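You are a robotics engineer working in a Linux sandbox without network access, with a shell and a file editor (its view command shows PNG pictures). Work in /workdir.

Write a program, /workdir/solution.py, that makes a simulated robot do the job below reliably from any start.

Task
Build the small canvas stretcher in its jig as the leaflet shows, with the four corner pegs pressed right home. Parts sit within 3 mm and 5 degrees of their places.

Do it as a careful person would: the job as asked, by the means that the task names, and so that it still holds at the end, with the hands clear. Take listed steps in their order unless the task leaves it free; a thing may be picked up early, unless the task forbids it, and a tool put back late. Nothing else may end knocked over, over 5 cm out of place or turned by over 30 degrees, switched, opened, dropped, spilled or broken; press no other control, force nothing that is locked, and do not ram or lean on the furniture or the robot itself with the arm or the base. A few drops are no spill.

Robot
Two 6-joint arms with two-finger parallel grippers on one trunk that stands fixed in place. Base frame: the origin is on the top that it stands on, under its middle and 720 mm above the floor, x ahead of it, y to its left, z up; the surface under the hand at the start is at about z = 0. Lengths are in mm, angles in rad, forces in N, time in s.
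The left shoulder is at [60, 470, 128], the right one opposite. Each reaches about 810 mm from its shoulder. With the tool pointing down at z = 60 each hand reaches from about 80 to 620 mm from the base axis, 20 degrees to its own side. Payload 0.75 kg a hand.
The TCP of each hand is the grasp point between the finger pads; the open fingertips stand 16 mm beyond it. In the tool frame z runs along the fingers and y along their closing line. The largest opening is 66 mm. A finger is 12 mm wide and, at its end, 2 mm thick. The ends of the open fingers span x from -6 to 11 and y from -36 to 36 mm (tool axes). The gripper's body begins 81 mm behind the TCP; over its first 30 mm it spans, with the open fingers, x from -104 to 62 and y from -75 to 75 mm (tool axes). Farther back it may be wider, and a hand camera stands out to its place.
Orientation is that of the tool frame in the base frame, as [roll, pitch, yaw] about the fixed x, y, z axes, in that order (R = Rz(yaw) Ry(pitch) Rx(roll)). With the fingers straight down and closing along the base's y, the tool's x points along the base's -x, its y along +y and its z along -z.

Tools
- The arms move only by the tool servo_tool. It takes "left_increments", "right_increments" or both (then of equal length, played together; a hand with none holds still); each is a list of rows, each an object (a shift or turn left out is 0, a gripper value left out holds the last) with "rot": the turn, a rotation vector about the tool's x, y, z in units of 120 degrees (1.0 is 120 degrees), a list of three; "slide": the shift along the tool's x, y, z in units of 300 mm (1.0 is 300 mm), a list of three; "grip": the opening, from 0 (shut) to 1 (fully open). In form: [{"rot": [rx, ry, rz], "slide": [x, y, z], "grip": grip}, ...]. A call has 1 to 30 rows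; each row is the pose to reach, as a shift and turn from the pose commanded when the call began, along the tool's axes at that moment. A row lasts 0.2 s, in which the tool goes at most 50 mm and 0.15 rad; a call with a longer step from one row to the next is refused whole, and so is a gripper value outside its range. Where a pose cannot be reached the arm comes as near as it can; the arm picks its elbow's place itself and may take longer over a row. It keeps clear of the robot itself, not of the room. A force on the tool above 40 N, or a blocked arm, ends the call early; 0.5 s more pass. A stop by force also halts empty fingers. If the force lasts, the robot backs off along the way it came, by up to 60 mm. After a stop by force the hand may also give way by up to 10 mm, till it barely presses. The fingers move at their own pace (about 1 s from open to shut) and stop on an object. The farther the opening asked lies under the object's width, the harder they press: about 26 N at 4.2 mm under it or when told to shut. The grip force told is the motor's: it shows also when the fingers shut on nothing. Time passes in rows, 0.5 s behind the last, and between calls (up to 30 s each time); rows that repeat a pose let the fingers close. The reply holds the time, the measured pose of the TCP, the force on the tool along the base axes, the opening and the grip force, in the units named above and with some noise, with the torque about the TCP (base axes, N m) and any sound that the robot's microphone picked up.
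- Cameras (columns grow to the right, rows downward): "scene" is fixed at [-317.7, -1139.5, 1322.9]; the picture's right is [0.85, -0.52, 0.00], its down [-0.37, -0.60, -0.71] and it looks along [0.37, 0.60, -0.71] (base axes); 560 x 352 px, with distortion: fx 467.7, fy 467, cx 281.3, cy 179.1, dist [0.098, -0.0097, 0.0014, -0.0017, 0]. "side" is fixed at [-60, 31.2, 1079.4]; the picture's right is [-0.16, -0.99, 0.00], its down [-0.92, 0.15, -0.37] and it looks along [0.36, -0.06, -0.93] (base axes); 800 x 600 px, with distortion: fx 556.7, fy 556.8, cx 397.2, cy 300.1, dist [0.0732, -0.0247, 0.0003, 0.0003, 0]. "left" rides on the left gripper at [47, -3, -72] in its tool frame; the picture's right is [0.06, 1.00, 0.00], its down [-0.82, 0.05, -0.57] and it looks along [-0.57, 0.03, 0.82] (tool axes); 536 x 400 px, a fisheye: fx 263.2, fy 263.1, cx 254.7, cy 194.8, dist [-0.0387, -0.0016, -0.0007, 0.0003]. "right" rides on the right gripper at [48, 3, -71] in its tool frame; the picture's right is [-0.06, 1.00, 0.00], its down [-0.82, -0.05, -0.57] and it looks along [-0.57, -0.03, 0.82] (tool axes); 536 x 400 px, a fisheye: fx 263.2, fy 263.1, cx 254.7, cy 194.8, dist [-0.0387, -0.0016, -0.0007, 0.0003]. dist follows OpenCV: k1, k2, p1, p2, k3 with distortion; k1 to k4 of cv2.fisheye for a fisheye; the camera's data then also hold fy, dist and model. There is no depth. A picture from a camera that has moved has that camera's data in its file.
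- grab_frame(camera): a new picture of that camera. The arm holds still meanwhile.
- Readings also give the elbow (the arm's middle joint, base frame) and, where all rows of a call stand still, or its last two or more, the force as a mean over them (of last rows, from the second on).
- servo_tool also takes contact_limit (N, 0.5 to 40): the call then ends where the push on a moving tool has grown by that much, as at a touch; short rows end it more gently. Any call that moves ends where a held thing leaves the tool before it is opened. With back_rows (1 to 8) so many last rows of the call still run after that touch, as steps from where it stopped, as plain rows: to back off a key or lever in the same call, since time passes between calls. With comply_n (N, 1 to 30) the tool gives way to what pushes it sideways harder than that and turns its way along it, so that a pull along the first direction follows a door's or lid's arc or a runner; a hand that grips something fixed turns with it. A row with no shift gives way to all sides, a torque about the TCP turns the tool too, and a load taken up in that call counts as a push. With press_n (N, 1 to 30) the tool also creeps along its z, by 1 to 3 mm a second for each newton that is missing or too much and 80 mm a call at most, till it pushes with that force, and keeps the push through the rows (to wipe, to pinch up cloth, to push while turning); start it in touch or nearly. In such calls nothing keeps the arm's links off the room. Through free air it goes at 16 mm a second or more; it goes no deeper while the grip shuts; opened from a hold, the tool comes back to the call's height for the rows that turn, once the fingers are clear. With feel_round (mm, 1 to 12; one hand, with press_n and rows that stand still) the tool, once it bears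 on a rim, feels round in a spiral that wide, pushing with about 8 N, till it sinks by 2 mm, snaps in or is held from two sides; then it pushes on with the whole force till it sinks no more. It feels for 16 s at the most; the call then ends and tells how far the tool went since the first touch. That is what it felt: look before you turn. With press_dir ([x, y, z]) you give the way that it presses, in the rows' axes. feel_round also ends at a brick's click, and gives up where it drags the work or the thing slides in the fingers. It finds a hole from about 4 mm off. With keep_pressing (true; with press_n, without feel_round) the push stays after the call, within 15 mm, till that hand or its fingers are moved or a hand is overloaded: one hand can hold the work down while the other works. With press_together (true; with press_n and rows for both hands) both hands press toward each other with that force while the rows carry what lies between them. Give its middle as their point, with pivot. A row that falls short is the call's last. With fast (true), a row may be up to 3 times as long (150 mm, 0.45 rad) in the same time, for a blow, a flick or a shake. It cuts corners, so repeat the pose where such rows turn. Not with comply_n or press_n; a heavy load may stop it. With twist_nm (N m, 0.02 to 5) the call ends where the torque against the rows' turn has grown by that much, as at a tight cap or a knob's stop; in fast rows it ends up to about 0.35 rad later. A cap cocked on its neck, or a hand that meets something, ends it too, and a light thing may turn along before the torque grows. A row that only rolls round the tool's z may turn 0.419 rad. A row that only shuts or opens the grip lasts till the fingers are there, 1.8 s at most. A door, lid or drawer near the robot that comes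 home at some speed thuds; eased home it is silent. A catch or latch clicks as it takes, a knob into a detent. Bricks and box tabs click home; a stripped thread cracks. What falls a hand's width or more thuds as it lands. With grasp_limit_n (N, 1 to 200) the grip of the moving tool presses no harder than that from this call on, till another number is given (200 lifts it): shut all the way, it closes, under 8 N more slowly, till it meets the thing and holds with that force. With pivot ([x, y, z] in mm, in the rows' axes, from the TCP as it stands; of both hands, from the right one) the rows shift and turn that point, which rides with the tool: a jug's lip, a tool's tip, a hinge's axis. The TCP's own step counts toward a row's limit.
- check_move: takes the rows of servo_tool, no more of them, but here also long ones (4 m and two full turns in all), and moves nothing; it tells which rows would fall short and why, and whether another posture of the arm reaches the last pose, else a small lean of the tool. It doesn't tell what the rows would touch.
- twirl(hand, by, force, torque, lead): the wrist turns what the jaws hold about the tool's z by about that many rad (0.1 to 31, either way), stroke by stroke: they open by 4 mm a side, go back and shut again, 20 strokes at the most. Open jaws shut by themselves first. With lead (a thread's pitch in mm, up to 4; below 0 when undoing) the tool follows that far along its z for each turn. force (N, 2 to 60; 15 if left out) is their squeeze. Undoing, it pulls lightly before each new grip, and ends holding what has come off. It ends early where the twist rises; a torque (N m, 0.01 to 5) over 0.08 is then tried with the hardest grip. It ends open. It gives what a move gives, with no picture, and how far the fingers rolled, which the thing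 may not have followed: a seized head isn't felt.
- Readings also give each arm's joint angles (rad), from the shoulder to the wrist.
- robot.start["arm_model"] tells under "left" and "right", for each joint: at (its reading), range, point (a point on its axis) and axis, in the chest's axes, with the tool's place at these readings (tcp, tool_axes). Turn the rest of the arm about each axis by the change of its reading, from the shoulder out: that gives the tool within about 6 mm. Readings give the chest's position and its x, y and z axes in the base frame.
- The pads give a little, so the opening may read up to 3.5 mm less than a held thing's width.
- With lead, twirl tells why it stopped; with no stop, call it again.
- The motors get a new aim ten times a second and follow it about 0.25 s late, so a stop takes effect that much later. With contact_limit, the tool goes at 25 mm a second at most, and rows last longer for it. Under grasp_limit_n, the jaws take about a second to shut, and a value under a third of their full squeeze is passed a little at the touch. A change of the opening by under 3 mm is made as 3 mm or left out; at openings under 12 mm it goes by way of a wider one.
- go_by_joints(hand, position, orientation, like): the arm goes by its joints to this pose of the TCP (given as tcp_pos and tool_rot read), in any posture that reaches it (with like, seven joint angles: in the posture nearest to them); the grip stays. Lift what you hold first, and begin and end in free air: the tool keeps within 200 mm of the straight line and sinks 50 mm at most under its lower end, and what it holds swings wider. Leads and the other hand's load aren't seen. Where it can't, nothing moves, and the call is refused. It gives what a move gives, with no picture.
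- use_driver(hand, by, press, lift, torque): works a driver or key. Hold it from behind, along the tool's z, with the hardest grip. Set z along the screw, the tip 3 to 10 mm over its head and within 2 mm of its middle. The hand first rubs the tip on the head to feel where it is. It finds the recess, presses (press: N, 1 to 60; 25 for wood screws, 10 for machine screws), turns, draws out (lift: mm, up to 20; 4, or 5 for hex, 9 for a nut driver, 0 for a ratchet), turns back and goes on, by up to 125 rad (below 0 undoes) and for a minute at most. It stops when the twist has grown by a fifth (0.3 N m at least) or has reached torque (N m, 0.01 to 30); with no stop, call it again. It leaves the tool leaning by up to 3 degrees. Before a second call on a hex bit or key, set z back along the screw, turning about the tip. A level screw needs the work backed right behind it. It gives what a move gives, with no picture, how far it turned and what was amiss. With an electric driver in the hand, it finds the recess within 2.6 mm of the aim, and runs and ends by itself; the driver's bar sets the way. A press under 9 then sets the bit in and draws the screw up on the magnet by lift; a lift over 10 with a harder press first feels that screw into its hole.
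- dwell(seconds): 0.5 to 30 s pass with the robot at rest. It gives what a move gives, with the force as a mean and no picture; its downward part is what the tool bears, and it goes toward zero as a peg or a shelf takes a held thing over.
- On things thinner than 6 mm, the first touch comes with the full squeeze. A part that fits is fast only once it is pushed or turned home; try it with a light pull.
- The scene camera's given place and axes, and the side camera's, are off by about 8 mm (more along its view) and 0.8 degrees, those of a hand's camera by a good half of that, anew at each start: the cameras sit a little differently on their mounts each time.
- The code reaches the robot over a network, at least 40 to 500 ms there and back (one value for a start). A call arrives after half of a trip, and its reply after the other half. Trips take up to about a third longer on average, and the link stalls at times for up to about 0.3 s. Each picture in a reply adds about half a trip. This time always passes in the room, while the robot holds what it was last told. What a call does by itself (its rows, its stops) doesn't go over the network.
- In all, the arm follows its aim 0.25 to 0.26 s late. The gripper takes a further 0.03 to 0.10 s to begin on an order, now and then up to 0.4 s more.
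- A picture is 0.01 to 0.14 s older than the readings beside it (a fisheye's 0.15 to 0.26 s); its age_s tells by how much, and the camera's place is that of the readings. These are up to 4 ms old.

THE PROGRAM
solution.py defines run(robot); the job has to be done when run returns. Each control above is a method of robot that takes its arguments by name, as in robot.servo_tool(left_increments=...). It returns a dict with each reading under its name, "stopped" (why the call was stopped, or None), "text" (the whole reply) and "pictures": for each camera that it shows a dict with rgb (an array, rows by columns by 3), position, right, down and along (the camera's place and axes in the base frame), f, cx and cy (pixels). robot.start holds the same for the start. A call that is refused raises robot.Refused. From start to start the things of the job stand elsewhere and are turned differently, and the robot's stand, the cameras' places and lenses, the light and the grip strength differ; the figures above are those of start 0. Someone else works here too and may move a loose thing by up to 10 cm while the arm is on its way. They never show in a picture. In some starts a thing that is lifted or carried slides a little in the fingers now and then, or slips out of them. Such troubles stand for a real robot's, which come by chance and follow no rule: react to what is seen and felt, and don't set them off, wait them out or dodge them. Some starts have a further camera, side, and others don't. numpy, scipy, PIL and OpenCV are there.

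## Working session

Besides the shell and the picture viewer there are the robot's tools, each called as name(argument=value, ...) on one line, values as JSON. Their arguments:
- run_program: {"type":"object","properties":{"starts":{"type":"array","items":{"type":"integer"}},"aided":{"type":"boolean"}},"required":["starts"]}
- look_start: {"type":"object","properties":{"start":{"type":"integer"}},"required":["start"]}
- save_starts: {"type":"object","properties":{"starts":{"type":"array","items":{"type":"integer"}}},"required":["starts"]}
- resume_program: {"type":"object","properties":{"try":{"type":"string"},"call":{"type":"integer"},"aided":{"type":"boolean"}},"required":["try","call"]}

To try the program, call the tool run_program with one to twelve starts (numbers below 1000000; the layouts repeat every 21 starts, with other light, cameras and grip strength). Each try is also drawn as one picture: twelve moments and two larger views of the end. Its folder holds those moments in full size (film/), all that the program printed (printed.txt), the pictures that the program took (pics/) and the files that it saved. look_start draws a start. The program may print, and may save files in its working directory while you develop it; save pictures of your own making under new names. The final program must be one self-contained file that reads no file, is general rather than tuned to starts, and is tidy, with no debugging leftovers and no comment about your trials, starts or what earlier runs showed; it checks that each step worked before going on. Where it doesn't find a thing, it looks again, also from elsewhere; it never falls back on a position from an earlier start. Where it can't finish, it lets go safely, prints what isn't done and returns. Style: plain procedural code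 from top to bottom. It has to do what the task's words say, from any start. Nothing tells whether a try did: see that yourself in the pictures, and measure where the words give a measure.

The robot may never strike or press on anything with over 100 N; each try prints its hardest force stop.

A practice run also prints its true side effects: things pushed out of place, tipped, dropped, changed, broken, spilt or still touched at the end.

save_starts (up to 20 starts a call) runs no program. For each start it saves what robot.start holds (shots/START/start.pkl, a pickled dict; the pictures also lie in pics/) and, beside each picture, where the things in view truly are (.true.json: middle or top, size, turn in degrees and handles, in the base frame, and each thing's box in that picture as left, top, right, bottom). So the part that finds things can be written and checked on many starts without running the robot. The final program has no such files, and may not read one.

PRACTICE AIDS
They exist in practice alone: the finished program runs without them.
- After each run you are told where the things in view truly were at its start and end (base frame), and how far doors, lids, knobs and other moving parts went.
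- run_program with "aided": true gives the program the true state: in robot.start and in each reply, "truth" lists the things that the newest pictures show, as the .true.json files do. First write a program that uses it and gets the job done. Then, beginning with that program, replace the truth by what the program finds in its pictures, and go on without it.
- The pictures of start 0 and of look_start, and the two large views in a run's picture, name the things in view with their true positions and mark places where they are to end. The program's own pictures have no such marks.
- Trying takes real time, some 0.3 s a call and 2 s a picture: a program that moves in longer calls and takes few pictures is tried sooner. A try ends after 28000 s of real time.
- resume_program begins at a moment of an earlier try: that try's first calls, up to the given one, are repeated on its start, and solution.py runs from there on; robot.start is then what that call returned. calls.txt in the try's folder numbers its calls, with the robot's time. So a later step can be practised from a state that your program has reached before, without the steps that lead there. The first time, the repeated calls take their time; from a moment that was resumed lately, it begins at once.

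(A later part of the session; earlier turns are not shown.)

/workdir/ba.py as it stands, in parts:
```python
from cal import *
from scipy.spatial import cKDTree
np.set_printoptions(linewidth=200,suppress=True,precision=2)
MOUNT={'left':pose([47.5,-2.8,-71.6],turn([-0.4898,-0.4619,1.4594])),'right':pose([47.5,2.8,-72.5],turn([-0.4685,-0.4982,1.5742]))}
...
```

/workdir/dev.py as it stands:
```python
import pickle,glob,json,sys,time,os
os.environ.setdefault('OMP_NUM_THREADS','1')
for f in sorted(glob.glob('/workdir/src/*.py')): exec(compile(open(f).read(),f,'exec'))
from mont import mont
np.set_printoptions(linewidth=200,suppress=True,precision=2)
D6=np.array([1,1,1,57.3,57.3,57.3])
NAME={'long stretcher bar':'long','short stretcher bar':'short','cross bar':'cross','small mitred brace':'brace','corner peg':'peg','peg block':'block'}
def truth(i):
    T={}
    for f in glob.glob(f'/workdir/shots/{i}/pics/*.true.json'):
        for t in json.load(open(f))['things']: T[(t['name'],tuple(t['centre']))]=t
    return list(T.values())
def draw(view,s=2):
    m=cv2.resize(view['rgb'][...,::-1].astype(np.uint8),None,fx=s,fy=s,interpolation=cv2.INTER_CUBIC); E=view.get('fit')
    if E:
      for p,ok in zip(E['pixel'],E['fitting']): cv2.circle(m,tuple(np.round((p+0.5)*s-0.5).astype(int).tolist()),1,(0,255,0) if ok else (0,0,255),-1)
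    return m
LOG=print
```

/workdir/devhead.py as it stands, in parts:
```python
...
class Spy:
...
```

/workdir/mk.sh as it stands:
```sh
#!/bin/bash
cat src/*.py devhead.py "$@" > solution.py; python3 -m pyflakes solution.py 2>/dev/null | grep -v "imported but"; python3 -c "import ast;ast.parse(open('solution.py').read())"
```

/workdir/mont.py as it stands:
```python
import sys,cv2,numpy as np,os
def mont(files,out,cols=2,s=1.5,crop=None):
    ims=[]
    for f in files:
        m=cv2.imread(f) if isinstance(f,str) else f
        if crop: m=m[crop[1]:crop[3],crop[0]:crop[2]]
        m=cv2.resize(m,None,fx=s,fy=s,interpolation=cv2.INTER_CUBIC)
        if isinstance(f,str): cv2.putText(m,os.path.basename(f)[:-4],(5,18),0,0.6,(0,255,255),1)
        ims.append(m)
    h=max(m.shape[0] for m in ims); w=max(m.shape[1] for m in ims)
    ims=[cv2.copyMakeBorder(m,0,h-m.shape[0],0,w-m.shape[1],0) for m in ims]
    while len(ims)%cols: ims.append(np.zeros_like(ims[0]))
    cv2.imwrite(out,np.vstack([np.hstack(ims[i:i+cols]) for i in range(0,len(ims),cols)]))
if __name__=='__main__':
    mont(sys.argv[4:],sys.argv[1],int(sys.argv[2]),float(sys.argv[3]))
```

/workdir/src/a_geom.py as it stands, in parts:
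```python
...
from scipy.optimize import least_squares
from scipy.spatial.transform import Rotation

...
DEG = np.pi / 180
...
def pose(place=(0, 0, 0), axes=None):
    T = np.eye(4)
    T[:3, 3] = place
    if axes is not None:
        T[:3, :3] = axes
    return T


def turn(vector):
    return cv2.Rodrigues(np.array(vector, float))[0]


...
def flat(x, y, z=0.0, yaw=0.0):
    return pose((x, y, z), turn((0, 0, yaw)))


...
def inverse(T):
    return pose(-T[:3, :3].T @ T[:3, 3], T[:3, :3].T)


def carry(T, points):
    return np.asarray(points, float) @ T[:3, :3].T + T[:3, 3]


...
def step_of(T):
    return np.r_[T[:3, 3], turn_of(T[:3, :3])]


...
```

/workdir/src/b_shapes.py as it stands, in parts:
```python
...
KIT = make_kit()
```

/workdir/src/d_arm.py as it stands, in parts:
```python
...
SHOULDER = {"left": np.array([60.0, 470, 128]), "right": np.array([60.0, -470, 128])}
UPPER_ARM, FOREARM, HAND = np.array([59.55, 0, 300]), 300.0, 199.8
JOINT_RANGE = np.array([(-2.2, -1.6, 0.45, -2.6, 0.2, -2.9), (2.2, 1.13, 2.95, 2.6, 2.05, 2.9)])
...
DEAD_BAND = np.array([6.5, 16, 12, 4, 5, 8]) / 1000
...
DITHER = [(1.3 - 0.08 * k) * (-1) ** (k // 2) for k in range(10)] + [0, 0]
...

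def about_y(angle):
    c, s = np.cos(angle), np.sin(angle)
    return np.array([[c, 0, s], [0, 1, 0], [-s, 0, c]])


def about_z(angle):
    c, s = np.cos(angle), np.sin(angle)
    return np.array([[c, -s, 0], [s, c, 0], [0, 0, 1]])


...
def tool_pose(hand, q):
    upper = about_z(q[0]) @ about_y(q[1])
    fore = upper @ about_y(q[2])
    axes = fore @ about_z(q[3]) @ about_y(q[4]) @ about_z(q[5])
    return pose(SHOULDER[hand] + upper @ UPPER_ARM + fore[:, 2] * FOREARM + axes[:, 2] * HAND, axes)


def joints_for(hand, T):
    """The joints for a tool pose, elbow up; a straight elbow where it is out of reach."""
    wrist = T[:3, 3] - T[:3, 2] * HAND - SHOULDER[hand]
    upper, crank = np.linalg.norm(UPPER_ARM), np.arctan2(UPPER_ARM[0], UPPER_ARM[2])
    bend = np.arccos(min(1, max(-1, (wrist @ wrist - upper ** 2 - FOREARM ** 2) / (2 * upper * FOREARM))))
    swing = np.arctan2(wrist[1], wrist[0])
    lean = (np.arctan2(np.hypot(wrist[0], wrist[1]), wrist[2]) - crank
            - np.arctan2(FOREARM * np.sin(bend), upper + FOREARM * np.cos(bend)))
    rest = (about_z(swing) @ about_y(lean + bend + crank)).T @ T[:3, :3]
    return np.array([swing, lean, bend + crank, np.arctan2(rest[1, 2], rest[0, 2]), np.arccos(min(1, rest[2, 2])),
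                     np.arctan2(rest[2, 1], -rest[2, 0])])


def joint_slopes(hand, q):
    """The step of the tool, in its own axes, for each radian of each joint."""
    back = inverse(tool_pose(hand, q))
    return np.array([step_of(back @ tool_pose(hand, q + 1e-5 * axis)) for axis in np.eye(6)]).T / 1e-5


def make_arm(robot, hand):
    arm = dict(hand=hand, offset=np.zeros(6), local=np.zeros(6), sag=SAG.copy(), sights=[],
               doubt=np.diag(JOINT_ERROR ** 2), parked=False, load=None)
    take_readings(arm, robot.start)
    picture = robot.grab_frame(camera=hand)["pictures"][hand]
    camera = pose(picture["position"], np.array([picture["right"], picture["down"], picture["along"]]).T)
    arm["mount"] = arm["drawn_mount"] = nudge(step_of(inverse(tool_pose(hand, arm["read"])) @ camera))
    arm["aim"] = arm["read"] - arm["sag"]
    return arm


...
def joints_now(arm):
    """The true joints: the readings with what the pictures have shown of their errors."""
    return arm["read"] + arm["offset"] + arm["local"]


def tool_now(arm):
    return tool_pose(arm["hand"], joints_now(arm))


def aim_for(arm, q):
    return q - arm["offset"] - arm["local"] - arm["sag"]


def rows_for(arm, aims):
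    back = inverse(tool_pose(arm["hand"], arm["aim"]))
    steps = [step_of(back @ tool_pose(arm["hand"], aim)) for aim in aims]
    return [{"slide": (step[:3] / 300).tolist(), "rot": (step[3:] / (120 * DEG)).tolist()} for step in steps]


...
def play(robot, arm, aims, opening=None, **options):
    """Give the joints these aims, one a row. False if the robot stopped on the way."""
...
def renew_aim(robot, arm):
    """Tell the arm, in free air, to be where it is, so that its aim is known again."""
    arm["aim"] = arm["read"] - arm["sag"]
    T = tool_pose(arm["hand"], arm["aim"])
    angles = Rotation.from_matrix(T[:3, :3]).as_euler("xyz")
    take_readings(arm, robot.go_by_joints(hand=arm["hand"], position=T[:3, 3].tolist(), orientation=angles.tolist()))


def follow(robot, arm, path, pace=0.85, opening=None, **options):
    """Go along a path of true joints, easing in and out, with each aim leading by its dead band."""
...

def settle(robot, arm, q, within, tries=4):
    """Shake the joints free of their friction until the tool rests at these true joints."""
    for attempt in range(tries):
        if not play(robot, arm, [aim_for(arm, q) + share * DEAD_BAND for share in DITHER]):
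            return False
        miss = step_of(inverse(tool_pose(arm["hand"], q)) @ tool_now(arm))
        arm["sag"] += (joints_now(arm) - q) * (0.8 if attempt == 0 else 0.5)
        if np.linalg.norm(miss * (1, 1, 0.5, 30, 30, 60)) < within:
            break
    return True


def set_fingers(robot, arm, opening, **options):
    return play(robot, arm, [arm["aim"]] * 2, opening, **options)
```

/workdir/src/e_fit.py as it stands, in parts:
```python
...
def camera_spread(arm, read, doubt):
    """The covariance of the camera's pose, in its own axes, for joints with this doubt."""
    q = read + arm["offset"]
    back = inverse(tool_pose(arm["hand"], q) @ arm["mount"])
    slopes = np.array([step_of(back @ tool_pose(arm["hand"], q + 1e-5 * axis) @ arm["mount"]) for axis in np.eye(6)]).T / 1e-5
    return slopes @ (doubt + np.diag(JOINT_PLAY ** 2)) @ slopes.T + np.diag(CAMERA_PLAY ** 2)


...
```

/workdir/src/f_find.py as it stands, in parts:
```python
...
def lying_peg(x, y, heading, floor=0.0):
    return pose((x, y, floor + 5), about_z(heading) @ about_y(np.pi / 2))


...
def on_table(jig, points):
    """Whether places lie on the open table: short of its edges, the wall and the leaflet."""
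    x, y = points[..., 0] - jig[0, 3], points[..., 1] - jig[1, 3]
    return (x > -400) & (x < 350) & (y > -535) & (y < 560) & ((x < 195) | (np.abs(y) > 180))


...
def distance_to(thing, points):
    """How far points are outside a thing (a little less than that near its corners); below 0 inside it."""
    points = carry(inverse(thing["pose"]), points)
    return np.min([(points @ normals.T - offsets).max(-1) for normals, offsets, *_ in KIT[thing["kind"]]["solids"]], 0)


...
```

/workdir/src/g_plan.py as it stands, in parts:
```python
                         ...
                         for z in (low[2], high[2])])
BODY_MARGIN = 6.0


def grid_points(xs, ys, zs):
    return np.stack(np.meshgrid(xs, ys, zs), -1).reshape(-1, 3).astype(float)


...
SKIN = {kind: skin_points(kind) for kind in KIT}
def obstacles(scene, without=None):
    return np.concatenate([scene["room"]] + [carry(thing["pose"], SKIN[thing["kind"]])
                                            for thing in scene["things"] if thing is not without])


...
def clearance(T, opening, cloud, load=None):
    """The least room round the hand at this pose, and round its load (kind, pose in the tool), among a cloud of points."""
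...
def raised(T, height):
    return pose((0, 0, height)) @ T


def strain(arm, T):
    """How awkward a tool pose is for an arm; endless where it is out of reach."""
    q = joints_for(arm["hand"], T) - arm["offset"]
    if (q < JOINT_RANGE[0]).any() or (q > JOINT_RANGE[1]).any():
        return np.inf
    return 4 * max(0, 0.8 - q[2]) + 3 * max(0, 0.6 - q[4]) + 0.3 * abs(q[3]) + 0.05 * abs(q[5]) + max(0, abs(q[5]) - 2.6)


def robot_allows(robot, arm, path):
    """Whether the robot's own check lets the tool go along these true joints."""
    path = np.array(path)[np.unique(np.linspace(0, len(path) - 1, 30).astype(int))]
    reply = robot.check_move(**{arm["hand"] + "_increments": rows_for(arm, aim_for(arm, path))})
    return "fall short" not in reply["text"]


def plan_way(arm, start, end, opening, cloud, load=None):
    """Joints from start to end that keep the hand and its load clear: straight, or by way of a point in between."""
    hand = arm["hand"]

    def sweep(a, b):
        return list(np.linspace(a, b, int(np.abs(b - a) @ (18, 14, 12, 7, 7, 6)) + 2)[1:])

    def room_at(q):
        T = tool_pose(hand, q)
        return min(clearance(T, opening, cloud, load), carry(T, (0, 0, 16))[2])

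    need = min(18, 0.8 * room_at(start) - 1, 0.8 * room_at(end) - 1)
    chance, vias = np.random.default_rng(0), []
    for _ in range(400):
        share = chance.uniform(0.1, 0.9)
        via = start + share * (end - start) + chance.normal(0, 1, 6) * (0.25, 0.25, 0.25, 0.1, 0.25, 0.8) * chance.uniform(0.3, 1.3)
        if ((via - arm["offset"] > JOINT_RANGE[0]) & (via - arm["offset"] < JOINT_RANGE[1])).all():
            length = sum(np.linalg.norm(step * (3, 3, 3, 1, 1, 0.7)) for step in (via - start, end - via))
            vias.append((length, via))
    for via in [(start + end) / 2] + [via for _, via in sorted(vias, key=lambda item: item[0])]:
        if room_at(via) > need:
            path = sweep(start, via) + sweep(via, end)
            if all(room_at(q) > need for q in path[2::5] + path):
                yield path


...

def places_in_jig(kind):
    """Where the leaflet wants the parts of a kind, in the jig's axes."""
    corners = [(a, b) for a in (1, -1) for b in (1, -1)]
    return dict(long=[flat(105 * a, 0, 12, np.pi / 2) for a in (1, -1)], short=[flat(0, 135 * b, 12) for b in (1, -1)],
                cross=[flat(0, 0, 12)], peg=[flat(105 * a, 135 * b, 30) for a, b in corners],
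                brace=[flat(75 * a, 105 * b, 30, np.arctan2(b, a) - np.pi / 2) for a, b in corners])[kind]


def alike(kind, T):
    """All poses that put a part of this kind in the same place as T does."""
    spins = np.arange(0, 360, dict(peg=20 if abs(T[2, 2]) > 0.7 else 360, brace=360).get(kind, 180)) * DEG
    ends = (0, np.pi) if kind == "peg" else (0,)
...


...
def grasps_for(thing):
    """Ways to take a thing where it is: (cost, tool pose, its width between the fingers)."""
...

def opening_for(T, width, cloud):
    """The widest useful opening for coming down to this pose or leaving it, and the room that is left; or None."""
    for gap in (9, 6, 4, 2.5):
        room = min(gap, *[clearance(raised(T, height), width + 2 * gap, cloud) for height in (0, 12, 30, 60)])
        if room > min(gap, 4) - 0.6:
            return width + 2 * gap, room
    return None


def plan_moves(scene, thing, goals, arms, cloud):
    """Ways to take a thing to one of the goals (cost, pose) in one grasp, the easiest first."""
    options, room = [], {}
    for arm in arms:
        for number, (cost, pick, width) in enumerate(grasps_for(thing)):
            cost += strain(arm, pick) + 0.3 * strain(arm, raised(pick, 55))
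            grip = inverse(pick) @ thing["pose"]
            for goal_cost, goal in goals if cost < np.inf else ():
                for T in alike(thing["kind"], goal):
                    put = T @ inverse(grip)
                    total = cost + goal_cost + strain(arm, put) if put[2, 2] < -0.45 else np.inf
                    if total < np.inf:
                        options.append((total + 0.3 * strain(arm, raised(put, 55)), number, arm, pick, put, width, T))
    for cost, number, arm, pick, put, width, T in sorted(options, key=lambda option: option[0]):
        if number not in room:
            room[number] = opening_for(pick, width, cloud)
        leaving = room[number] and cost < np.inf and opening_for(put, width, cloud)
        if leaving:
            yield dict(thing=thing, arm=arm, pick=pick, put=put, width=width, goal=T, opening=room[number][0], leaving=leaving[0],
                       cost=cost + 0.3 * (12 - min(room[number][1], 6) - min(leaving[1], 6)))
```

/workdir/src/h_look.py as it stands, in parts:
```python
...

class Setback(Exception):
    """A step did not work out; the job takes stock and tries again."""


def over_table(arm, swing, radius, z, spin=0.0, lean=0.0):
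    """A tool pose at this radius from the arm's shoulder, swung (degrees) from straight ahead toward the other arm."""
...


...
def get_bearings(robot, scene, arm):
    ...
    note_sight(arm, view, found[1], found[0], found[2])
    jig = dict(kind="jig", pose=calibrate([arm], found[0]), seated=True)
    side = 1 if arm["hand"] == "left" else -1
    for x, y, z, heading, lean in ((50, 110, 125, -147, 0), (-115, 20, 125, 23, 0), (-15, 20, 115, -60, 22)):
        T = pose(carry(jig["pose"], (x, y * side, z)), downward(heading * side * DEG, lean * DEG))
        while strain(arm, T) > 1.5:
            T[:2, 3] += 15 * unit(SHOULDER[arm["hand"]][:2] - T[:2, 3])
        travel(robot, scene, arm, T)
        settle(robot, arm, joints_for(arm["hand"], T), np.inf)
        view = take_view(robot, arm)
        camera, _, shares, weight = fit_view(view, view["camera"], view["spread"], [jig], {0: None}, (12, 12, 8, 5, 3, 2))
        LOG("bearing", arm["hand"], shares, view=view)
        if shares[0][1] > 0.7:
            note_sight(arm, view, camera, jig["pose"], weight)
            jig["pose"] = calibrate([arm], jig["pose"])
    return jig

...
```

```bash
cd /workdir && cp -r src w/src_before && python3 - <<'E'
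import re
p='src/d_arm.py'; s=open(p).read()
a=s.index('def joints_for'); b=s.index('def joint_slopes')
s=s[:a]+'''def joints_for(hand, T):
    """The joints for a tool pose (or many), elbow up; a straight elbow where it is out of reach."""
    x, y, z = np.moveaxis(T[..., :3, 3] - T[..., :3, 2] * HAND - SHOULDER[hand], -1, 0)
    upper, crank = np.linalg.norm(UPPER_ARM), np.arctan2(UPPER_ARM[0], UPPER_ARM[2])
    bend = np.arccos(np.clip((x * x + y * y + z * z - upper ** 2 - FOREARM ** 2) / (2 * upper * FOREARM), -1, 1))
    swing = np.arctan2(y, x)
    lean = np.arctan2(np.hypot(x, y), z) - crank - np.arctan2(FOREARM * np.sin(bend), upper + FOREARM * np.cos(bend))
    cs, ss, cp, sp = np.cos(swing), np.sin(swing), np.cos(lean + bend + crank), np.sin(lean + bend + crank)
    rest = np.stack([cs * cp, ss * cp, -sp, -ss, cs, 0 * cs, cs * sp, ss * sp, cp], -1).reshape(*cs.shape, 3, 3) @ T[..., :3, :3]
    return np.stack([swing, lean, bend + crank, np.arctan2(rest[..., 1, 2], rest[..., 0, 2]),
                     np.arccos(np.clip(rest[..., 2, 2], -1, 1)), np.arctan2(rest[..., 2, 1], -rest[..., 2, 0])], -1)


'''+s[b:]
a=s.index('def joint_slopes'); b=s.index('def make_arm')
s=s[:a]+'''def joint_slopes(hand, q, rider):
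    """The step of something that rides on the tool, in its own axes, for each radian of each joint."""
    back = inverse(tool_pose(hand, q) @ rider)
    return np.array([step_of(back @ tool_pose(hand, q + 1e-5 * axis) @ rider) for axis in np.eye(6)]).T / 1e-5


'''+s[b:]
a=s.index('def settle'); b=s.index('def set_fingers')
s=s[:a]+'''def shake(robot, arm, aim, band):
    """Swing the aim to and fro, less and less, so that friction leaves the joints in the middle of their dead bands."""
    if not play(robot, arm, [aim + share * band for share in DITHER]):
        raise Setback(f"the {arm['hand']} arm met something")


def settle(robot, arm, T, within=np.inf):
    """Bring the tool, in free air, to rest at this pose, and learn how far the joints sag there."""
    q = joints_for(arm["hand"], T)
    for _ in range(2):
        shake(robot, arm, aim_for(arm, q), DEAD_BAND)
        miss = np.linalg.norm(tool_now(arm)[:3, 3] - T[:3, 3])
        LOG("SAG", arm["hand"], q, (arm["read"] - arm["aim"]) * 1000, miss)
        if miss > 18:
            raise Setback(f"the {arm['hand']} arm is held up")
        arm["sag"] += 0.8 * (joints_now(arm) - q)
        if miss < within:
            break


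'''+s[b:]
s=s.replace('''def about_y(angle):''','''class Setback(Exception):
    """A step did not work out; the job takes stock and tries again."""


def about_y(angle):''')
open(p,'w').write(s)

p='src/e_fit.py'; s=open(p).read()
s=s.replace('''    q = read + arm["offset"]
    back = inverse(tool_pose(arm["hand"], q) @ arm["mount"])
    slopes = np.array([step_of(back @ tool_pose(arm["hand"], q + 1e-5 * axis) @ arm["mount"]) for axis in np.eye(6)]).T / 1e-5
''','''    slopes = joint_slopes(arm["hand"], read + arm["offset"], arm["mount"])
''')
open(p,'w').write(s)

p='src/h_look.py'; s=open(p).read()
s=s.replace('''class Setback(Exception):
    """A step did not work out; the job takes stock and tries again."""


''','')
s=s.replace('settle(robot, arm, joints_for(arm["hand"], T), np.inf)','settle(robot, arm, T)')
open(p,'w').write(s)

p='src/g_plan.py'; s=open(p).read()
a=s.index('def strain'); b=s.index('def robot_allows')
s=s[:a]+'''def strain(arm, T):
    """How awkward a tool pose (or each of many) is for an arm; endless where it is out of reach."""
    q = joints_for(arm["hand"], T) - arm["offset"]
    _, _, elbow, roll, pitch, spin = np.abs(np.moveaxis(q, -1, 0))
    cost = 4 * np.maximum(0, 0.8 - elbow) + 3 * np.maximum(0, 0.6 - pitch) + 0.3 * roll + 0.05 * spin + np.maximum(0, spin - 2.6)
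    return np.where(((q > JOINT_RANGE[0]) & (q < JOINT_RANGE[1])).all(-1), cost, np.inf)


def above(arm, T, height):
    """The tool pose this high over T, or as high as the arm reaches."""
    while height > HOVER and strain(arm, raised(T, height)) == np.inf:
        height -= 5
    return raised(T, height)


'''+s[b:]
s=s.replace('BODY_MARGIN = 6.0\n','BODY_MARGIN = 6.0\nHOVER = 55.0\n')
s=s.replace('need = min(18, 0.8','need = min(32 if load else 20, 0.8')
a=s.index('def opening_for')
s=s[:a]+'''def opening_for(T, width, cloud):
    """The widest useful opening for coming down to this pose or leaving it, and the room that is left; or None."""
    for gap in (9, 6, 4, 2.5) if clearance(T, width + 5, cloud) > 1.9 else ():
        room = min(gap, *[clearance(raised(T, height), width + 2 * gap, cloud) for height in (0, 12, 30, 60)])
        if room > min(gap, 4) - 0.6:
            return width + 2 * gap, room
    return None


def reach_cost(arm, T):
    """The cost of coming down to tool poses: their strain, and more where the like of them has failed before."""
    cost = strain(arm, T) + 0.3 * strain(arm, raised(T, HOVER))
    for failed in arm["failed"]:
        cost = cost + 2 * (np.abs((T - failed) * (70, 70, 70, 1)).max((-1, -2)) < 12)
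    return cost


def plan_moves(thing, grasps, goals, arms, cloud, steepest):
    """Ways to take a thing to one of the goals in one of the grasps, the easiest first.

    Only the pose at the goal is checked for a thing that is in the hand already.
    """
    picks, ends = np.array([pick for _, pick, _ in grasps]), np.array([T for goal in goals for T in alike(thing["kind"], goal)])
    puts = ends[None] @ inverse(thing["pose"]) @ picks[:, None]
    costs = np.array([([cost for cost, _, _ in grasps] + reach_cost(arm, picks))[:, None] + reach_cost(arm, puts) for arm in arms])
    costs[:, puts[..., 2, 2] > -np.cos(steepest)] = np.inf
    room = {}
    for index in np.argsort(costs, None)[:np.isfinite(costs).sum()]:
        side, number, end = np.unravel_index(index, costs.shape)
        arm, (_, pick, width), put = arms[side], grasps[number], puts[number, end]
        if number not in room:
            room[number] = (width, 9) if thing is arm["load"] else opening_for(pick, width, cloud)
        leaving = room[number] and opening_for(put, width, cloud)
        if leaving:
            yield dict(thing=thing, arm=arm, pick=pick, put=put, width=width, goal=ends[end], opening=room[number][0], leaving=leaving[0],
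                       cost=costs[side, number, end] + 0.3 * (12 - min(room[number][1], 6) - min(leaving[1], 6)))


def cheapest(moves, among=4):
    return min(itertools.islice(moves, among), key=lambda move: move["cost"], default=None)


def open_places(scene, kind):
    places = [scene["things"][0]["pose"] @ place for place in places_in_jig(kind)]
    taken = [thing["pose"][:3, 3] for thing in scene["things"] if thing["kind"] == kind and thing.get("seated")]
    return [place for place in places if all(np.linalg.norm(place[:3, 3] - spot) > 10 for spot in taken)]


def seating_move(scene, thing, cloud):
    """The best way to take a thing straight to an open place in the jig, or None."""
    move = cheapest(plan_moves(thing, grasps_for(thing), open_places(scene, thing["kind"]), scene["arms"], cloud,
                               (26 if thing["kind"] == "peg" else 43) * DEG))
    return move and dict(move, seating=True)


def stopovers(scene, thing, cloud, lying=False):
    """Free places (cost, pose) where a part can wait for a new grasp: on the table or, if small, on the cross bar."""
    kind, jig = thing["kind"], scene["things"][0]["pose"]
    spots = grid_points(np.arange(60, 600, 40), jig[1, 3] + np.arange(-480, 481, 40), [0])
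    if kind != "peg":
        poses = [flat(*spot, yaw) for spot in spots for yaw in np.arange(0, 360 if kind == "brace" else 180, 45) * DEG]
    else:
        poses = [lying_peg(*spot[:2], yaw) for spot in spots for yaw in np.arange(0, 180, 45) * DEG] if lying else [flat(*spot[:2], 18) for spot in spots]
    near = cKDTree(np.r_[cloud[cloud[:, 2] < 70, :2], carry(thing["pose"], SKIN[kind])[:, :2]])
    outlines = np.array([carry(T, KIT[kind]["points"][::12]) for T in poses])
    gaps = near.query(outlines[..., :2], distance_upper_bound=60)[0].min(1)
    gaps[~on_table(jig, outlines - (0, 30, 0)).all(1)] = 0
    found = [(max(0, 60 - gap) / 40, T) for gap, T in zip(gaps, poses) if gap > 22]
    if not open_places(scene, "cross") and not lying:
        tops = dict(peg=[flat(x, 0, 48) for x in (-100, -60, -20, 20)], brace=[flat(-20, 0, 30, yaw) for yaw in (0, np.pi)])
        found += [(0.5, jig @ T) for T in tops.get(kind, []) if distance_to(dict(kind=kind, pose=raised(jig @ T, 4)), cloud).min() > 3]
    return found


def staging_moves(scene, thing, grasps, arms, cloud, lying=False):
    """Ways to set a thing down at stopovers, the nearest to the open places first."""
    aims = np.array([place[:2, 3] for place in open_places(scene, thing["kind"])])
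    ranked = [(cost + np.linalg.norm(aims - T[:2, 3], axis=1).min() / 400, T) for cost, T in stopovers(scene, thing, cloud, lying)]
    for cost, T in sorted(ranked, key=lambda item: item[0]):
        move = cheapest(plan_moves(thing, grasps, [T], arms, cloud, 63 * DEG), 2)
        if move:
            yield dict(move, cost=move["cost"] + cost, seating=False)


def next_move(scene, kind):
    """The next move for this kind of part: into the jig if that can be done well, else to where it can be taken anew."""
    loose = [(thing, obstacles(scene, thing)) for thing in scene["things"] if thing["kind"] == kind and not thing.get("seated")]
    if not loose:
        raise Setback(f"a {NAME[kind]} was not found")
    moves = [move for thing, cloud in loose for move in [seating_move(scene, thing, cloud)] if move]
    for thing, cloud in loose:
        if any(move["cost"] < EASY for move in moves):
            break
        for move in itertools.islice(staging_moves(scene, thing, grasps_for(thing), scene["arms"], cloud), 25):
            onward = seating_move(scene, dict(kind=kind, pose=move["goal"]), cloud)
            moves.append(dict(move, cost=move["cost"] + 1 + (onward["cost"] if onward else 8)))
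    for thing, cloud in loose if kind == "peg" and not moves else ():
        moves += itertools.islice(staging_moves(scene, thing, grasps_for(thing), scene["arms"], cloud, lying=True), 10)
    if not moves:
        raise Setback(f"no way was found to take a {NAME[kind]}")
    return cheapest(moves, None)
'''
s=s.replace('''def places_in_jig(kind):''','''NAME = dict(long="long bar", short="short bar", cross="cross bar", peg="corner peg", brace="brace")
EASY = 3.5


def places_in_jig(kind):''')
open(p,'w').write(s)
p='src/a_geom.py'; s=open(p).read()
s=s.replace('from scipy.spatial.transform','from scipy.spatial import cKDTree\nfrom scipy.spatial.transform')
open(p,'w').write(s)
p='src/d_arm.py'; s=open(p).read()
s=s.replace('parked=False, load=None)','parked=False, load=None, failed=[])')
open(p,'w').write(s)
E
cat > t3.py <<'E'
import dev
from dev import *
dev.LOG=lambda *a:0
for i in map(int,sys.argv[1:]):
    arms,jig,V=pickle.load(open(f'w/cal{i}.pkl','rb'))
    scene=pickle.load(open(f'w/scene{i}.pkl','rb')); out=[]; t0=time.time(); scene['arms']=arms
    for a in arms: a.update(failed=[],load=None)
    scene['things'][0]['seated']=True
    for kind in ('long','short','cross','peg','brace'):
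      try:
        n=0
        while open_places(scene,kind) and n<14:
            n+=1; m=next_move(scene,kind); m['thing']['pose']=m['goal']; m['thing']['seated']=m['seating']
            lean=lambda T:np.degrees(np.arccos(-T[2,2]*.99999))
            out.append('%s %s c%.1f l%d/%d%s'%(kind[:2],m['arm']['hand'][0],m['cost'],lean(m['pick']),lean(m['put']),'' if m['seating'] else '>%d,%d,%d'%tuple(m['goal'][:3,3])))
      except Setback as e: out.append(str(e))
    print(i,'t%.0f'%(time.time()-t0),' | '.join(out),flush=True)
E
ls w/scene*; (python3 t3.py 0 1 3 4 6 7 > w/a.txt &  python3 t3.py 9 11 13 14 16 19 > w/b.txt; wait); cat w/a.txt w/b.txt
```

```text
w/scene0.pkl
w/scene1.pkl
w/scene11.pkl
w/scene13.pkl
w/scene14.pkl
w/scene16.pkl
w/scene19.pkl
w/scene3.pkl
w/scene4.pkl
w/scene6.pkl
w/scene7.pkl
w/scene9.pkl
9 t29 lo l c1.8 l0/0 | lo l c1.9 l0/0 | sh l c1.2 l0/0 | sh r c1.3 l0/0 | cr l c1.2 l0/0 | pe r c0.3 l0/0 | pe r c2.8 l30/60>460,-240,18 | pe r c0.3 l0/0 | pe r c3.9 l30/60>179,0,48 | pe l c0.3 l0/0 | pe r c4.5 l45/45>219,0,48 | pe l c0.3 l0/0 | br r c1.1 l0/0 | br r c1.1 l0/0 | br r c2.5 l20/20 | br r c6.1 l10/10>259,0,30 | br l c2.2 l0/0
11 t33 lo l c1.8 l0/0 | lo l c2.4 l10/9 | sh r c1.2 l0/0 | sh l c1.2 l0/0 | cr l c1.2 l0/0 | pe r c0.3 l0/0 | pe r c2.6 l30/59>100,-159,18 | pe r c0.3 l0/0 | pe r c3.1 l30/60>100,-79,18 | pe l c0.3 l0/0 | pe r c4.5 l30/59>100,-79,18 | pe l c0.3 l0/0 | br r c1.1 l0/0 | br r c1.2 l0/0 | br r c2.2 l10/10 | br r c3.8 l10/10>100,120,0 | br l c1.1 l0/0
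13 t53 lo l c1.8 l0/0 | lo r c3.4 l20/19 | sh r c1.2 l0/0 | sh l c2.1 l10/10 | cr l c1.4 l10/10 | pe r c3.4 l30/60>60,-158,18 | pe r c0.4 l0/0 | pe r c3.7 l30/59>60,-158,18 | pe r c0.4 l0/0 | pe r c0.5 l0/0>100,81,5 | pe l c3.0 l30/60>380,241,18 | pe l c0.4 l0/0 | pe r c1.9 l30/30>100,81,5 | pe l c0.6 l0/0>220,241,5 | pe l c2.7 l30/60>100,161,18 | pe l c0.3 l0/0 | br r c1.2 l0/0 | br r c1.2 l0/0 | br r c2.1 l10/10 | br r c3.8 l10/10>60,121,0 | br l c1.1 l0/0
14 t51 lo l c1.8 l0/0 | lo l c2.3 l10/10 | sh l c1.1 l0/0 | sh r c1.2 l0/0 | cr l c1.6 l10/9 | pe r c3.0 l30/60>100,-116,18 | pe r c0.4 l0/0 | pe r c3.7 l30/59>100,-116,18 | pe r c0.4 l0/0 | pe r c4.2 l30/60>306,3,48 | pe l c0.3 l0/0 | pe r c4.7 l30/59>306,3,48 | pe l c0.3 l0/0 | br r c1.2 l0/0 | br r c1.6 l0/0 | br r c2.3 l20/19 | br r c5.7 l30/30>60,163,0 | br l c1.2 l0/0Traceback (most recent call last):
  File "/workdir/t3.py", line 13, in <module>
    n+=1; m=next_move(scene,kind); m['thing']['pose']=m['goal']; m['thing']['seated']=m['seating']
            ~~~~~~~~~^^^^^^^^^^^^
  File "/workdir/src/g_plan.py", line 277, in next_move
    raise Setback(f"no way was found to take a {NAME[kind]}")
                                                ~~~~^^^^^^
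KeyError: 'peg'
Traceback (most recent call last):
  File "/workdir/t3.py", line 13, in <module>
    n+=1; m=next_move(scene,kind); m['thing']['pose']=m['goal']; m['thing']['seated']=m['seating']
            ~~~~~~~~~^^^^^^^^^^^^
  File "/workdir/src/g_plan.py", line 266, in next_move
    raise Setback(f"a {NAME[kind]} was not found")
                       ~~~~^^^^^^
KeyError: 'peg'
```

```bash
cd /workdir && sed -i 's/^NAME=/TRUE_NAME=/' dev.py && sed -i 's/\bNAME\b/TRUE_NAME/g' t2.py && python3 - <<'E'
p='src/g_plan.py'; s=open(p).read()
s=s.replace('''    cost = strain(arm, T) + 0.3 * strain(arm, raised(T, HOVER))
''','''    shoulder = SHOULDER[arm["hand"]][:2]
    span = T[..., :2, 3] - HAND * T[..., :2, 2] - shoulder
    by_trunk = shoulder + span * np.clip((span @ -shoulder) / (span ** 2).sum(-1), 0, 1)[..., None]
    cost = strain(arm, T) + 0.3 * strain(arm, raised(T, HOVER)) + np.maximum(0, 120 - np.linalg.norm(by_trunk, axis=-1)) / 15
''').replace('''their strain, and more where the like of them has failed before.''','''their strain, and more near the trunk or where the like has failed before.''')
open(p,'w').write(s)
E
(python3 t3.py 0 1 3 4 6 7 > w/a.txt &  python3 t3.py 9 11 13 14 16 19 > w/b.txt; wait); cat w/a.txt w/b.txt | sed 's/lo l c[12].. l0.0 | //g'
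```

```text
0 t80 lo l c2.9 l20/20 | sh l c1.1 l0/0 | sh r c1.2 l0/0 | cr l c1.6 l10/10 | pe r c2.8 l30/59>100,-169,18 | pe r c0.3 l0/0 | pe r c3.5 l30/60>60,230,18 | pe l c0.3 l0/0 | pe r c0.7 l0/0>540,-369,5 | pe r c4.0 l30/60>420,-529,18 | pe r c0.3 l0/0 | no way was found to take a corner peg | br r c1.2 l0/0 | br r c1.2 l0/0 | br r c1.6 l0/0 | br r c6.2 l42/42>60,190,0 | br l c1.2 l0/0
1 t67 sh l c1.2 l0/0 | sh r c1.2 l0/0 | cr l c1.2 l0/0 | pe r c3.3 l30/59>140,-197,18 | pe r c0.3 l0/0 | pe r c3.2 l30/60>140,-197,18 | pe r c0.3 l0/0 | pe r c4.2 l30/60>309,2,48 | pe l c0.3 l0/0 | pe r c4.6 l30/59>309,2,48 | pe l c0.3 l0/0 | br r c1.1 l0/0 | br r c2.0 l10/10 | no way was found to take a brace
3 t27 lo l c2.3 l10/10 | sh l c1.1 l0/0 | sh l c3.3 l0/0>140,0,0 | sh r c1.1 l0/0 | cr l c1.2 l0/0 | pe r c0.3 l0/0 | pe r c3.0 l30/59>100,-119,18 | pe r c0.3 l0/0 | pe r c3.4 l30/60>313,0,48 | pe l c0.3 l0/0 | pe r c4.6 l45/44>273,0,48 | pe l c0.3 l0/0 | br r c1.1 l0/0 | br r c1.2 l0/0 | br r c2.2 l20/19 | br r c3.8 l10/10>100,80,0 | br l c1.1 l0/0
4 t25 lo l c2.3 l10/10 | sh l c1.1 l0/0 | sh r c1.2 l0/0 | cr l c1.1 l0/0 | pe r c0.3 l0/0 | pe r c0.3 l0/0 | pe r c3.3 l30/60>314,1,48 | pe l c0.3 l0/0 | no way was found to take a corner peg | br r c1.1 l0/0 | br r c1.2 l0/0 | br r c2.2 l20/20 | br r c3.7 l0/0>140,81,0 | br l c1.1 l0/0
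6 t22 lo l c2.4 l10/9 | sh l c1.2 l0/0 | sh r c1.2 l0/0 | cr l c1.2 l0/0 | pe r c0.3 l0/0 | pe r c0.3 l0/0 | pe r c4.6 l30/60>312,-3,48 | pe l c0.3 l0/0 | no way was found to take a corner peg | br r c1.1 l0/0 | br r c1.2 l0/0 | br r c2.2 l10/10 | br r c3.9 l10/9>100,76,0 | br l c1.1 l0/0
7 t52 lo l c2.4 l10/10 | sh r c1.2 l0/0 | sh l c2.7 l0/0 | cr l c1.2 l0/0 | pe r c3.0 l30/60>140,-199,18 | pe r c0.4 l0/0 | pe r c2.1 l0/0>180,-239,5 | pe r c3.0 l30/60>100,-279,18 | pe r c0.4 l0/0 | pe r c3.7 l30/30>140,-239,5 | pe r c3.3 l30/60>308,0,48 | pe l c0.3 l0/0 | no way was found to take a corner peg | br r c1.1 l0/0 | br r c1.3 l0/0 | br r c2.2 l10/10 | br r c4.7 l30/30>60,160,0 | br l c1.1 l0/0
9 t31 sh l c1.2 l0/0 | sh r c1.3 l0/0 | cr l c1.2 l0/0 | pe r c0.3 l0/0 | pe r c2.8 l30/60>460,-240,18 | pe r c0.3 l0/0 | pe r c3.9 l30/60>179,0,48 | pe l c0.3 l0/0 | pe r c5.0 l30/60>259,0,48 | pe l c0.3 l0/0 | br r c1.1 l0/0 | br r c1.1 l0/0 | br r c2.5 l20/20 | br r c6.1 l10/10>259,0,30 | br l c2.2 l0/0
11 t41 lo l c2.4 l10/9 | sh r c1.2 l0/0 | sh l c1.2 l0/0 | cr l c1.2 l0/0 | pe r c0.3 l0/0 | pe r c2.6 l30/59>100,-159,18 | pe r c0.3 l0/0 | pe r c3.6 l30/60>220,0,48 | pe l c0.3 l0/0 | pe r c4.9 l30/59>220,0,48 | pe l c0.3 l0/0 | br r c1.1 l0/0 | br r c1.2 l0/0 | br r c2.2 l10/10 | br r c4.8 l20/20>60,120,0 | br l c1.1 l0/0
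13 t72 lo r c3.4 l20/19 | sh r c1.2 l0/0 | sh l c2.1 l10/10 | cr l c1.4 l10/10 | pe r c3.4 l30/60>60,-158,18 | pe r c0.4 l0/0 | pe r c3.7 l30/59>60,-158,18 | pe r c0.4 l0/0 | pe r c0.7 l15/15>100,121,5 | pe l c3.1 l30/60>380,241,18 | pe l c0.4 l0/0 | pe r c1.9 l30/30>100,81,5 | pe l c0.6 l0/0>220,241,5 | pe l c2.7 l30/60>100,161,18 | pe l c0.3 l0/0 | br r c1.2 l0/0 | br r c1.2 l0/0 | br r c2.1 l10/10 | br r c4.8 l30/30>60,161,0 | br l c1.1 l0/0
14 t64 lo l c2.3 l10/10 | sh l c1.1 l0/0 | sh r c1.2 l0/0 | cr l c1.6 l10/9 | pe r c3.0 l30/60>100,-116,18 | pe r c0.4 l0/0 | pe r c3.7 l30/59>100,-116,18 | pe r c0.4 l0/0 | pe r c4.2 l30/60>306,3,48 | pe l c0.3 l0/0 | pe r c4.7 l30/59>306,3,48 | pe l c0.3 l0/0 | br r c1.2 l0/0 | br r c1.6 l0/0 | br r c2.3 l20/19 | br r c5.7 l30/30>60,163,0 | br l c1.2 l0/0
16 t44 lo l c2.4 l10/9 | sh l c1.2 l0/0 | sh r c1.2 l0/0 | cr l c1.3 l10/9 | pe r c2.8 l30/60>260,-237,18 | pe r c0.3 l0/0 | pe r c0.7 l15/15>100,-157,5 | pe r c3.6 l30/60>260,-237,18 | pe r c0.3 l0/0 | pe r c1.5 l15/15>100,82,5 | pe l c0.6 l0/0>220,242,5 | pe l c2.6 l30/60>380,242,18 | pe l c0.3 l0/0 | a corner peg was not found | br r c1.2 l0/0 | br r c1.2 l0/0 | br r c2.2 l20/19 | br r c4.6 l30/30>60,162,0 | br l c1.1 l0/0
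19 t50 lo l c3.0 l30/30 | sh l c1.2 l0/0 | sh r c1.9 l0/0 | cr l c5.1 l30/29 | pe r c3.2 l30/60>100,-176,18 | pe r c0.4 l0/0 | pe r c2.9 l30/60>60,183,18 | pe l c0.3 l0/0 | pe r c3.2 l30/60>420,-576,18 | pe r c0.4 l0/0 | pe r c4.5 l30/60>100,223,18 | pe l c1.0 l12/12 | br r c1.2 l0/0 | br r c1.2 l0/0 | br r c2.5 l20/19 | no way was found to take a brace
```

```bash
cd /workdir && cat > t4.py <<'E'
import dev
from dev import *
def plot(scene,name):
    m=np.full((800,1400,3),255,np.uint8); P=lambda p:np.int32(np.c_[700-p[:,1],700-p[:,0]])
    for p in P(scene['room'][scene['room'][:,2]<130]): cv2.circle(m,tuple(p.tolist()),1,(180,180,180),-1)
    for t in scene['things']:
        for p in P(carry(t['pose'],KIT[t['kind']]['points'])): cv2.circle(m,tuple(p.tolist()),1,dict(peg=(0,0,255),brace=(0,140,0),block=(200,0,200)).get(t['kind'],(60,60,60)),-1)
    cv2.imwrite(name,m[60:780,150:1300])
fs=[]
for i in map(int,sys.argv[1:]):
    plot(pickle.load(open(f'w/scene{i}.pkl','rb')),f'w/plan{i}.png'); fs.append(f'w/plan{i}.png')
os.system('python3 mont.py w/m.png 2 0.7 '+' '.join(fs))
E
python3 t4.py 0 1 4 6 7 19
```

```text
(no output)
```

View /workdir/w/m.png

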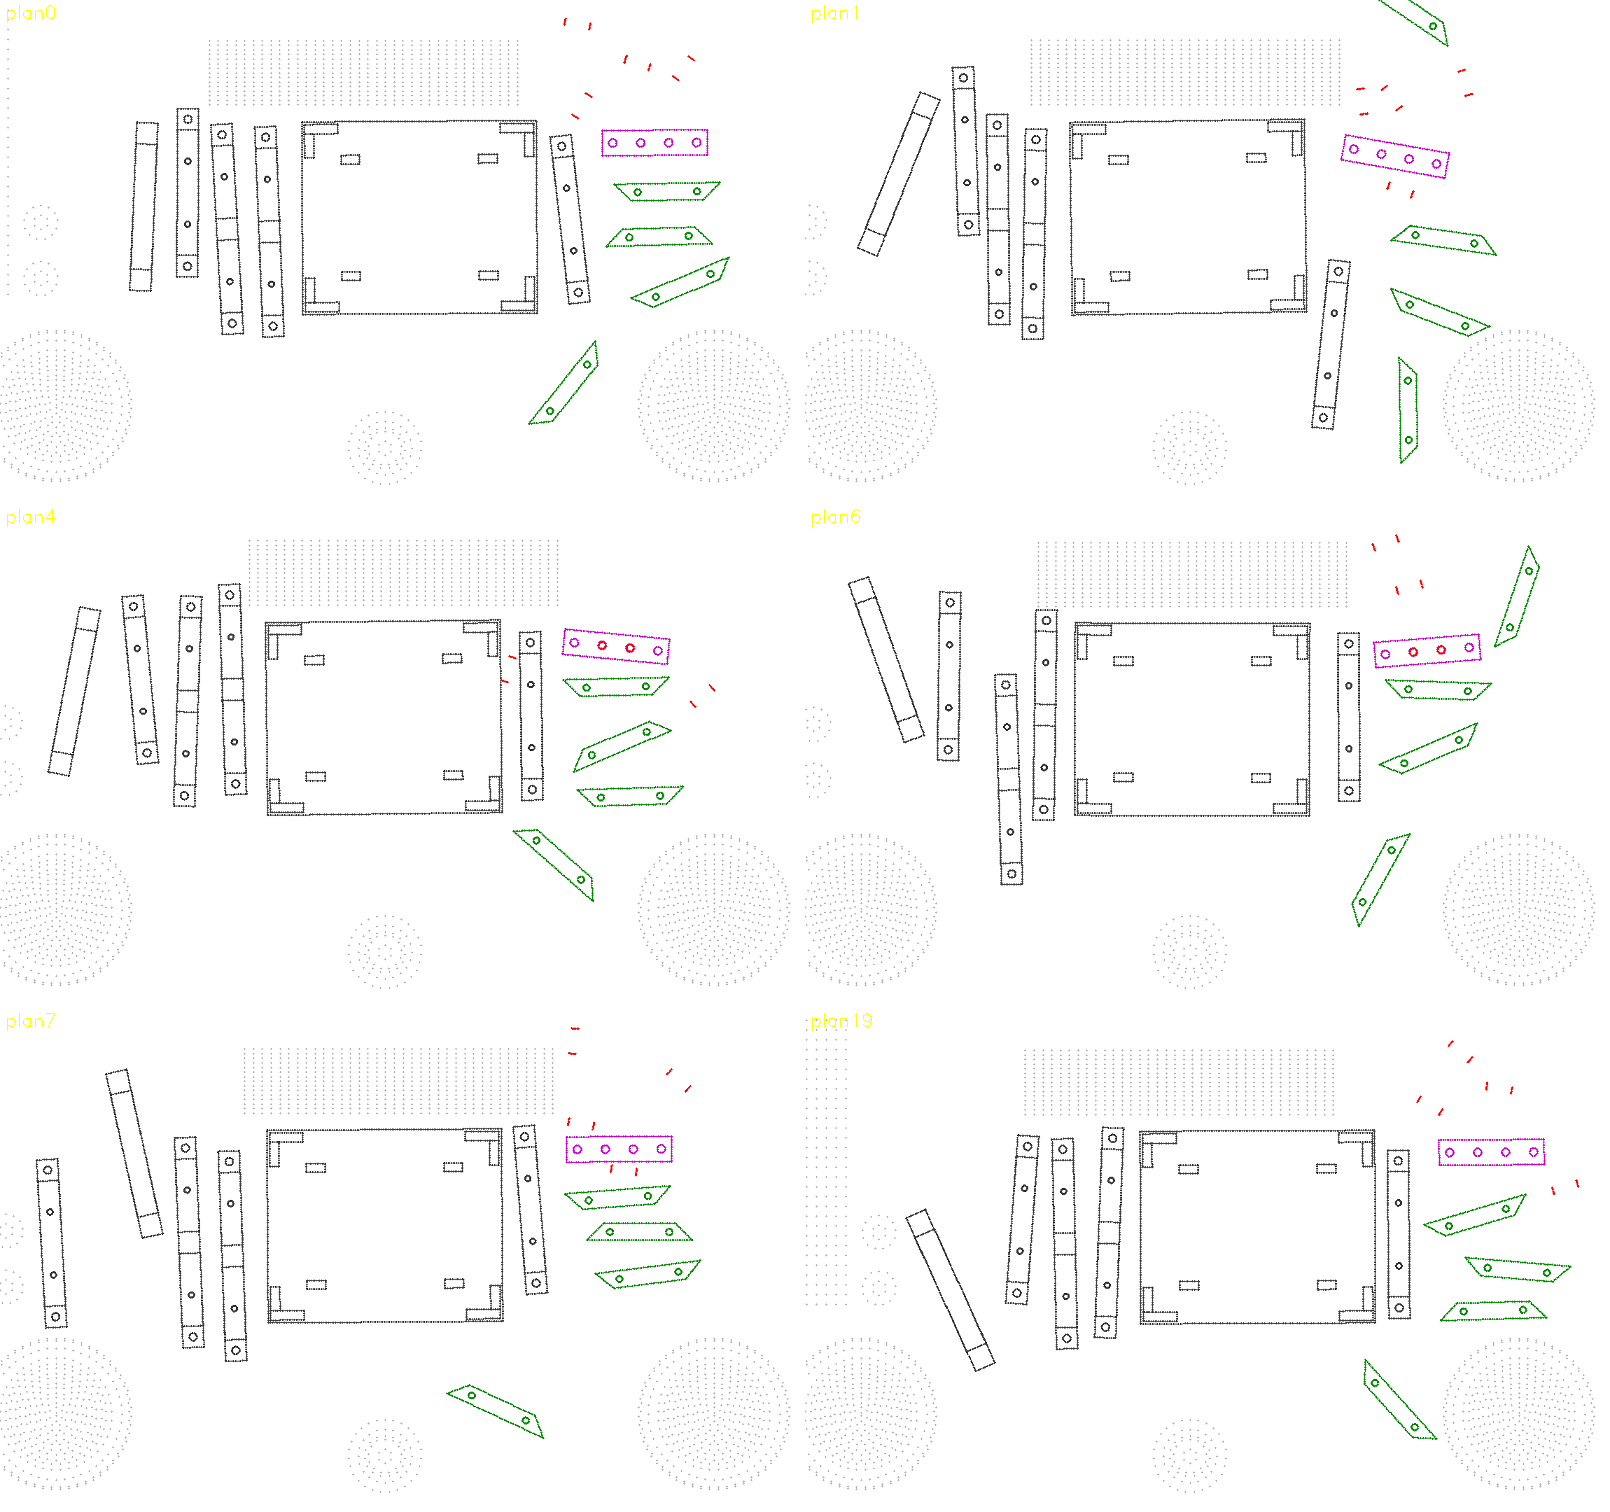

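```bash
cd /workdir && ls runs; grep -l check_move *.py runs/*/solution.py | head; for d in runs/00[2-7]*; do echo $d $(grep -c check_move $d/calls.txt); done; grep -n -B12 -A6 check_move e4.py | cut -c1-220 | head -60
```

```text
002_start0
003_start0
004_start2
004_start5
005_start2
006_start2
007_start2
008_start0
008_start1
008_start11
008_start13
008_start14
008_start16
008_start19
008_start3
008_start4
008_start6
008_start7
008_start9
009_start4
009_start6
009_start9
010_start4
e4.py
solution.py
runs/007_start2/solution.py
runs/009_start4/solution.py
runs/009_start6/solution.py
runs/009_start9/solution.py
runs/010_start4/solution.py
runs/002_start0 0
runs/003_start0 0
runs/004_start2 0
runs/004_start5 0
runs/005_start2 0
runs/006_start2 0
runs/007_start2 15
1-def rows(h,Ts):
2-    o=[]
3-    for T in Ts:
4-        D=np.linalg.inv(CMD[h])@T
5-        o.append({'slide':(D[:3,3]/300).tolist(),'rot':(Rot.from_matrix(D[:3,:3]).as_rotvec()/np.radians(120)).tolist()})
6-    return o
7-def run(robot):
8-    S['r']=robot.start
9-    for h in ('right','left'): absolute(robot,h,TT(down(0),[330,-SG[h]*430,260]))
10-    f=open('log.txt','w')
11-    def chk(h,P,R):
12:        r=robot.check_move(**{h+'_increments':rows(h,[TT(R,np.add(P,[0,0,150])),TT(R,P)])})
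13-        f.write('%s %s %s\n'%(h,P,{k:v for k,v in r.items() if k!='text' or 1})); f.flush()
14-    for x,y in ((86,-5),(86,-40),(86,-80),(100,0),(110,0),(120,0),(140,0)): chk('right',[x,y,18],down(90))
15-    for yaw in (-23,157): 
16-        for y in (-331,-300,-270): chk('right',[12,y,18],down(yaw))
17-    chk('right',[641,-279,18],down(0)); chk('right',[700,-279,18],down(0))
18-    goq(robot,'right',ik('right',TT(down(0),[300,-60,110])))
```

```bash
cd /workdir && cat > x4.py <<'E'
def run(robot):
    robot=Spy(robot); arm=make_arm(robot,'right'); renew_aim(robot,arm); rng=np.random.default_rng(0); out=[]
    T0=over_table(arm,30,260,170); follow(robot,arm,[joints_for('right',T0)],0.8,36); back=inverse(tool_pose('right',arm['aim']))
    n=0
    while n<900:
        if n<600: p=over_table(arm,rng.uniform(0,100),rng.uniform(120,230),18)[:3,3]
        else: p=np.array([rng.uniform(20,170),rng.uniform(-170,170),18])
        T=pose(p,about_z(rng.uniform(-np.pi,np.pi))@about_y(np.pi-rng.choice([0,0,10,-10,20,-20,30,-30])*DEG)@turn((rng.choice([0,0,12,-12])*DEG,0,0)))
        q=joints_for('right',T)
        if q[2]<0.45 or abs(q[5])>2.9: continue
        n+=1
        q1=joints_for('right',raised(T,55)); path=list(np.linspace(arm['aim'],q1,7)[1:])+[q]
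        r=robot.check_move(right_increments=rows_for(arm,path)); out.append((T,r['text']))
    pickle.dump(out,open('probe.pkl','wb'))
E
./mk.sh x4.py
```

```text
(no output)
```

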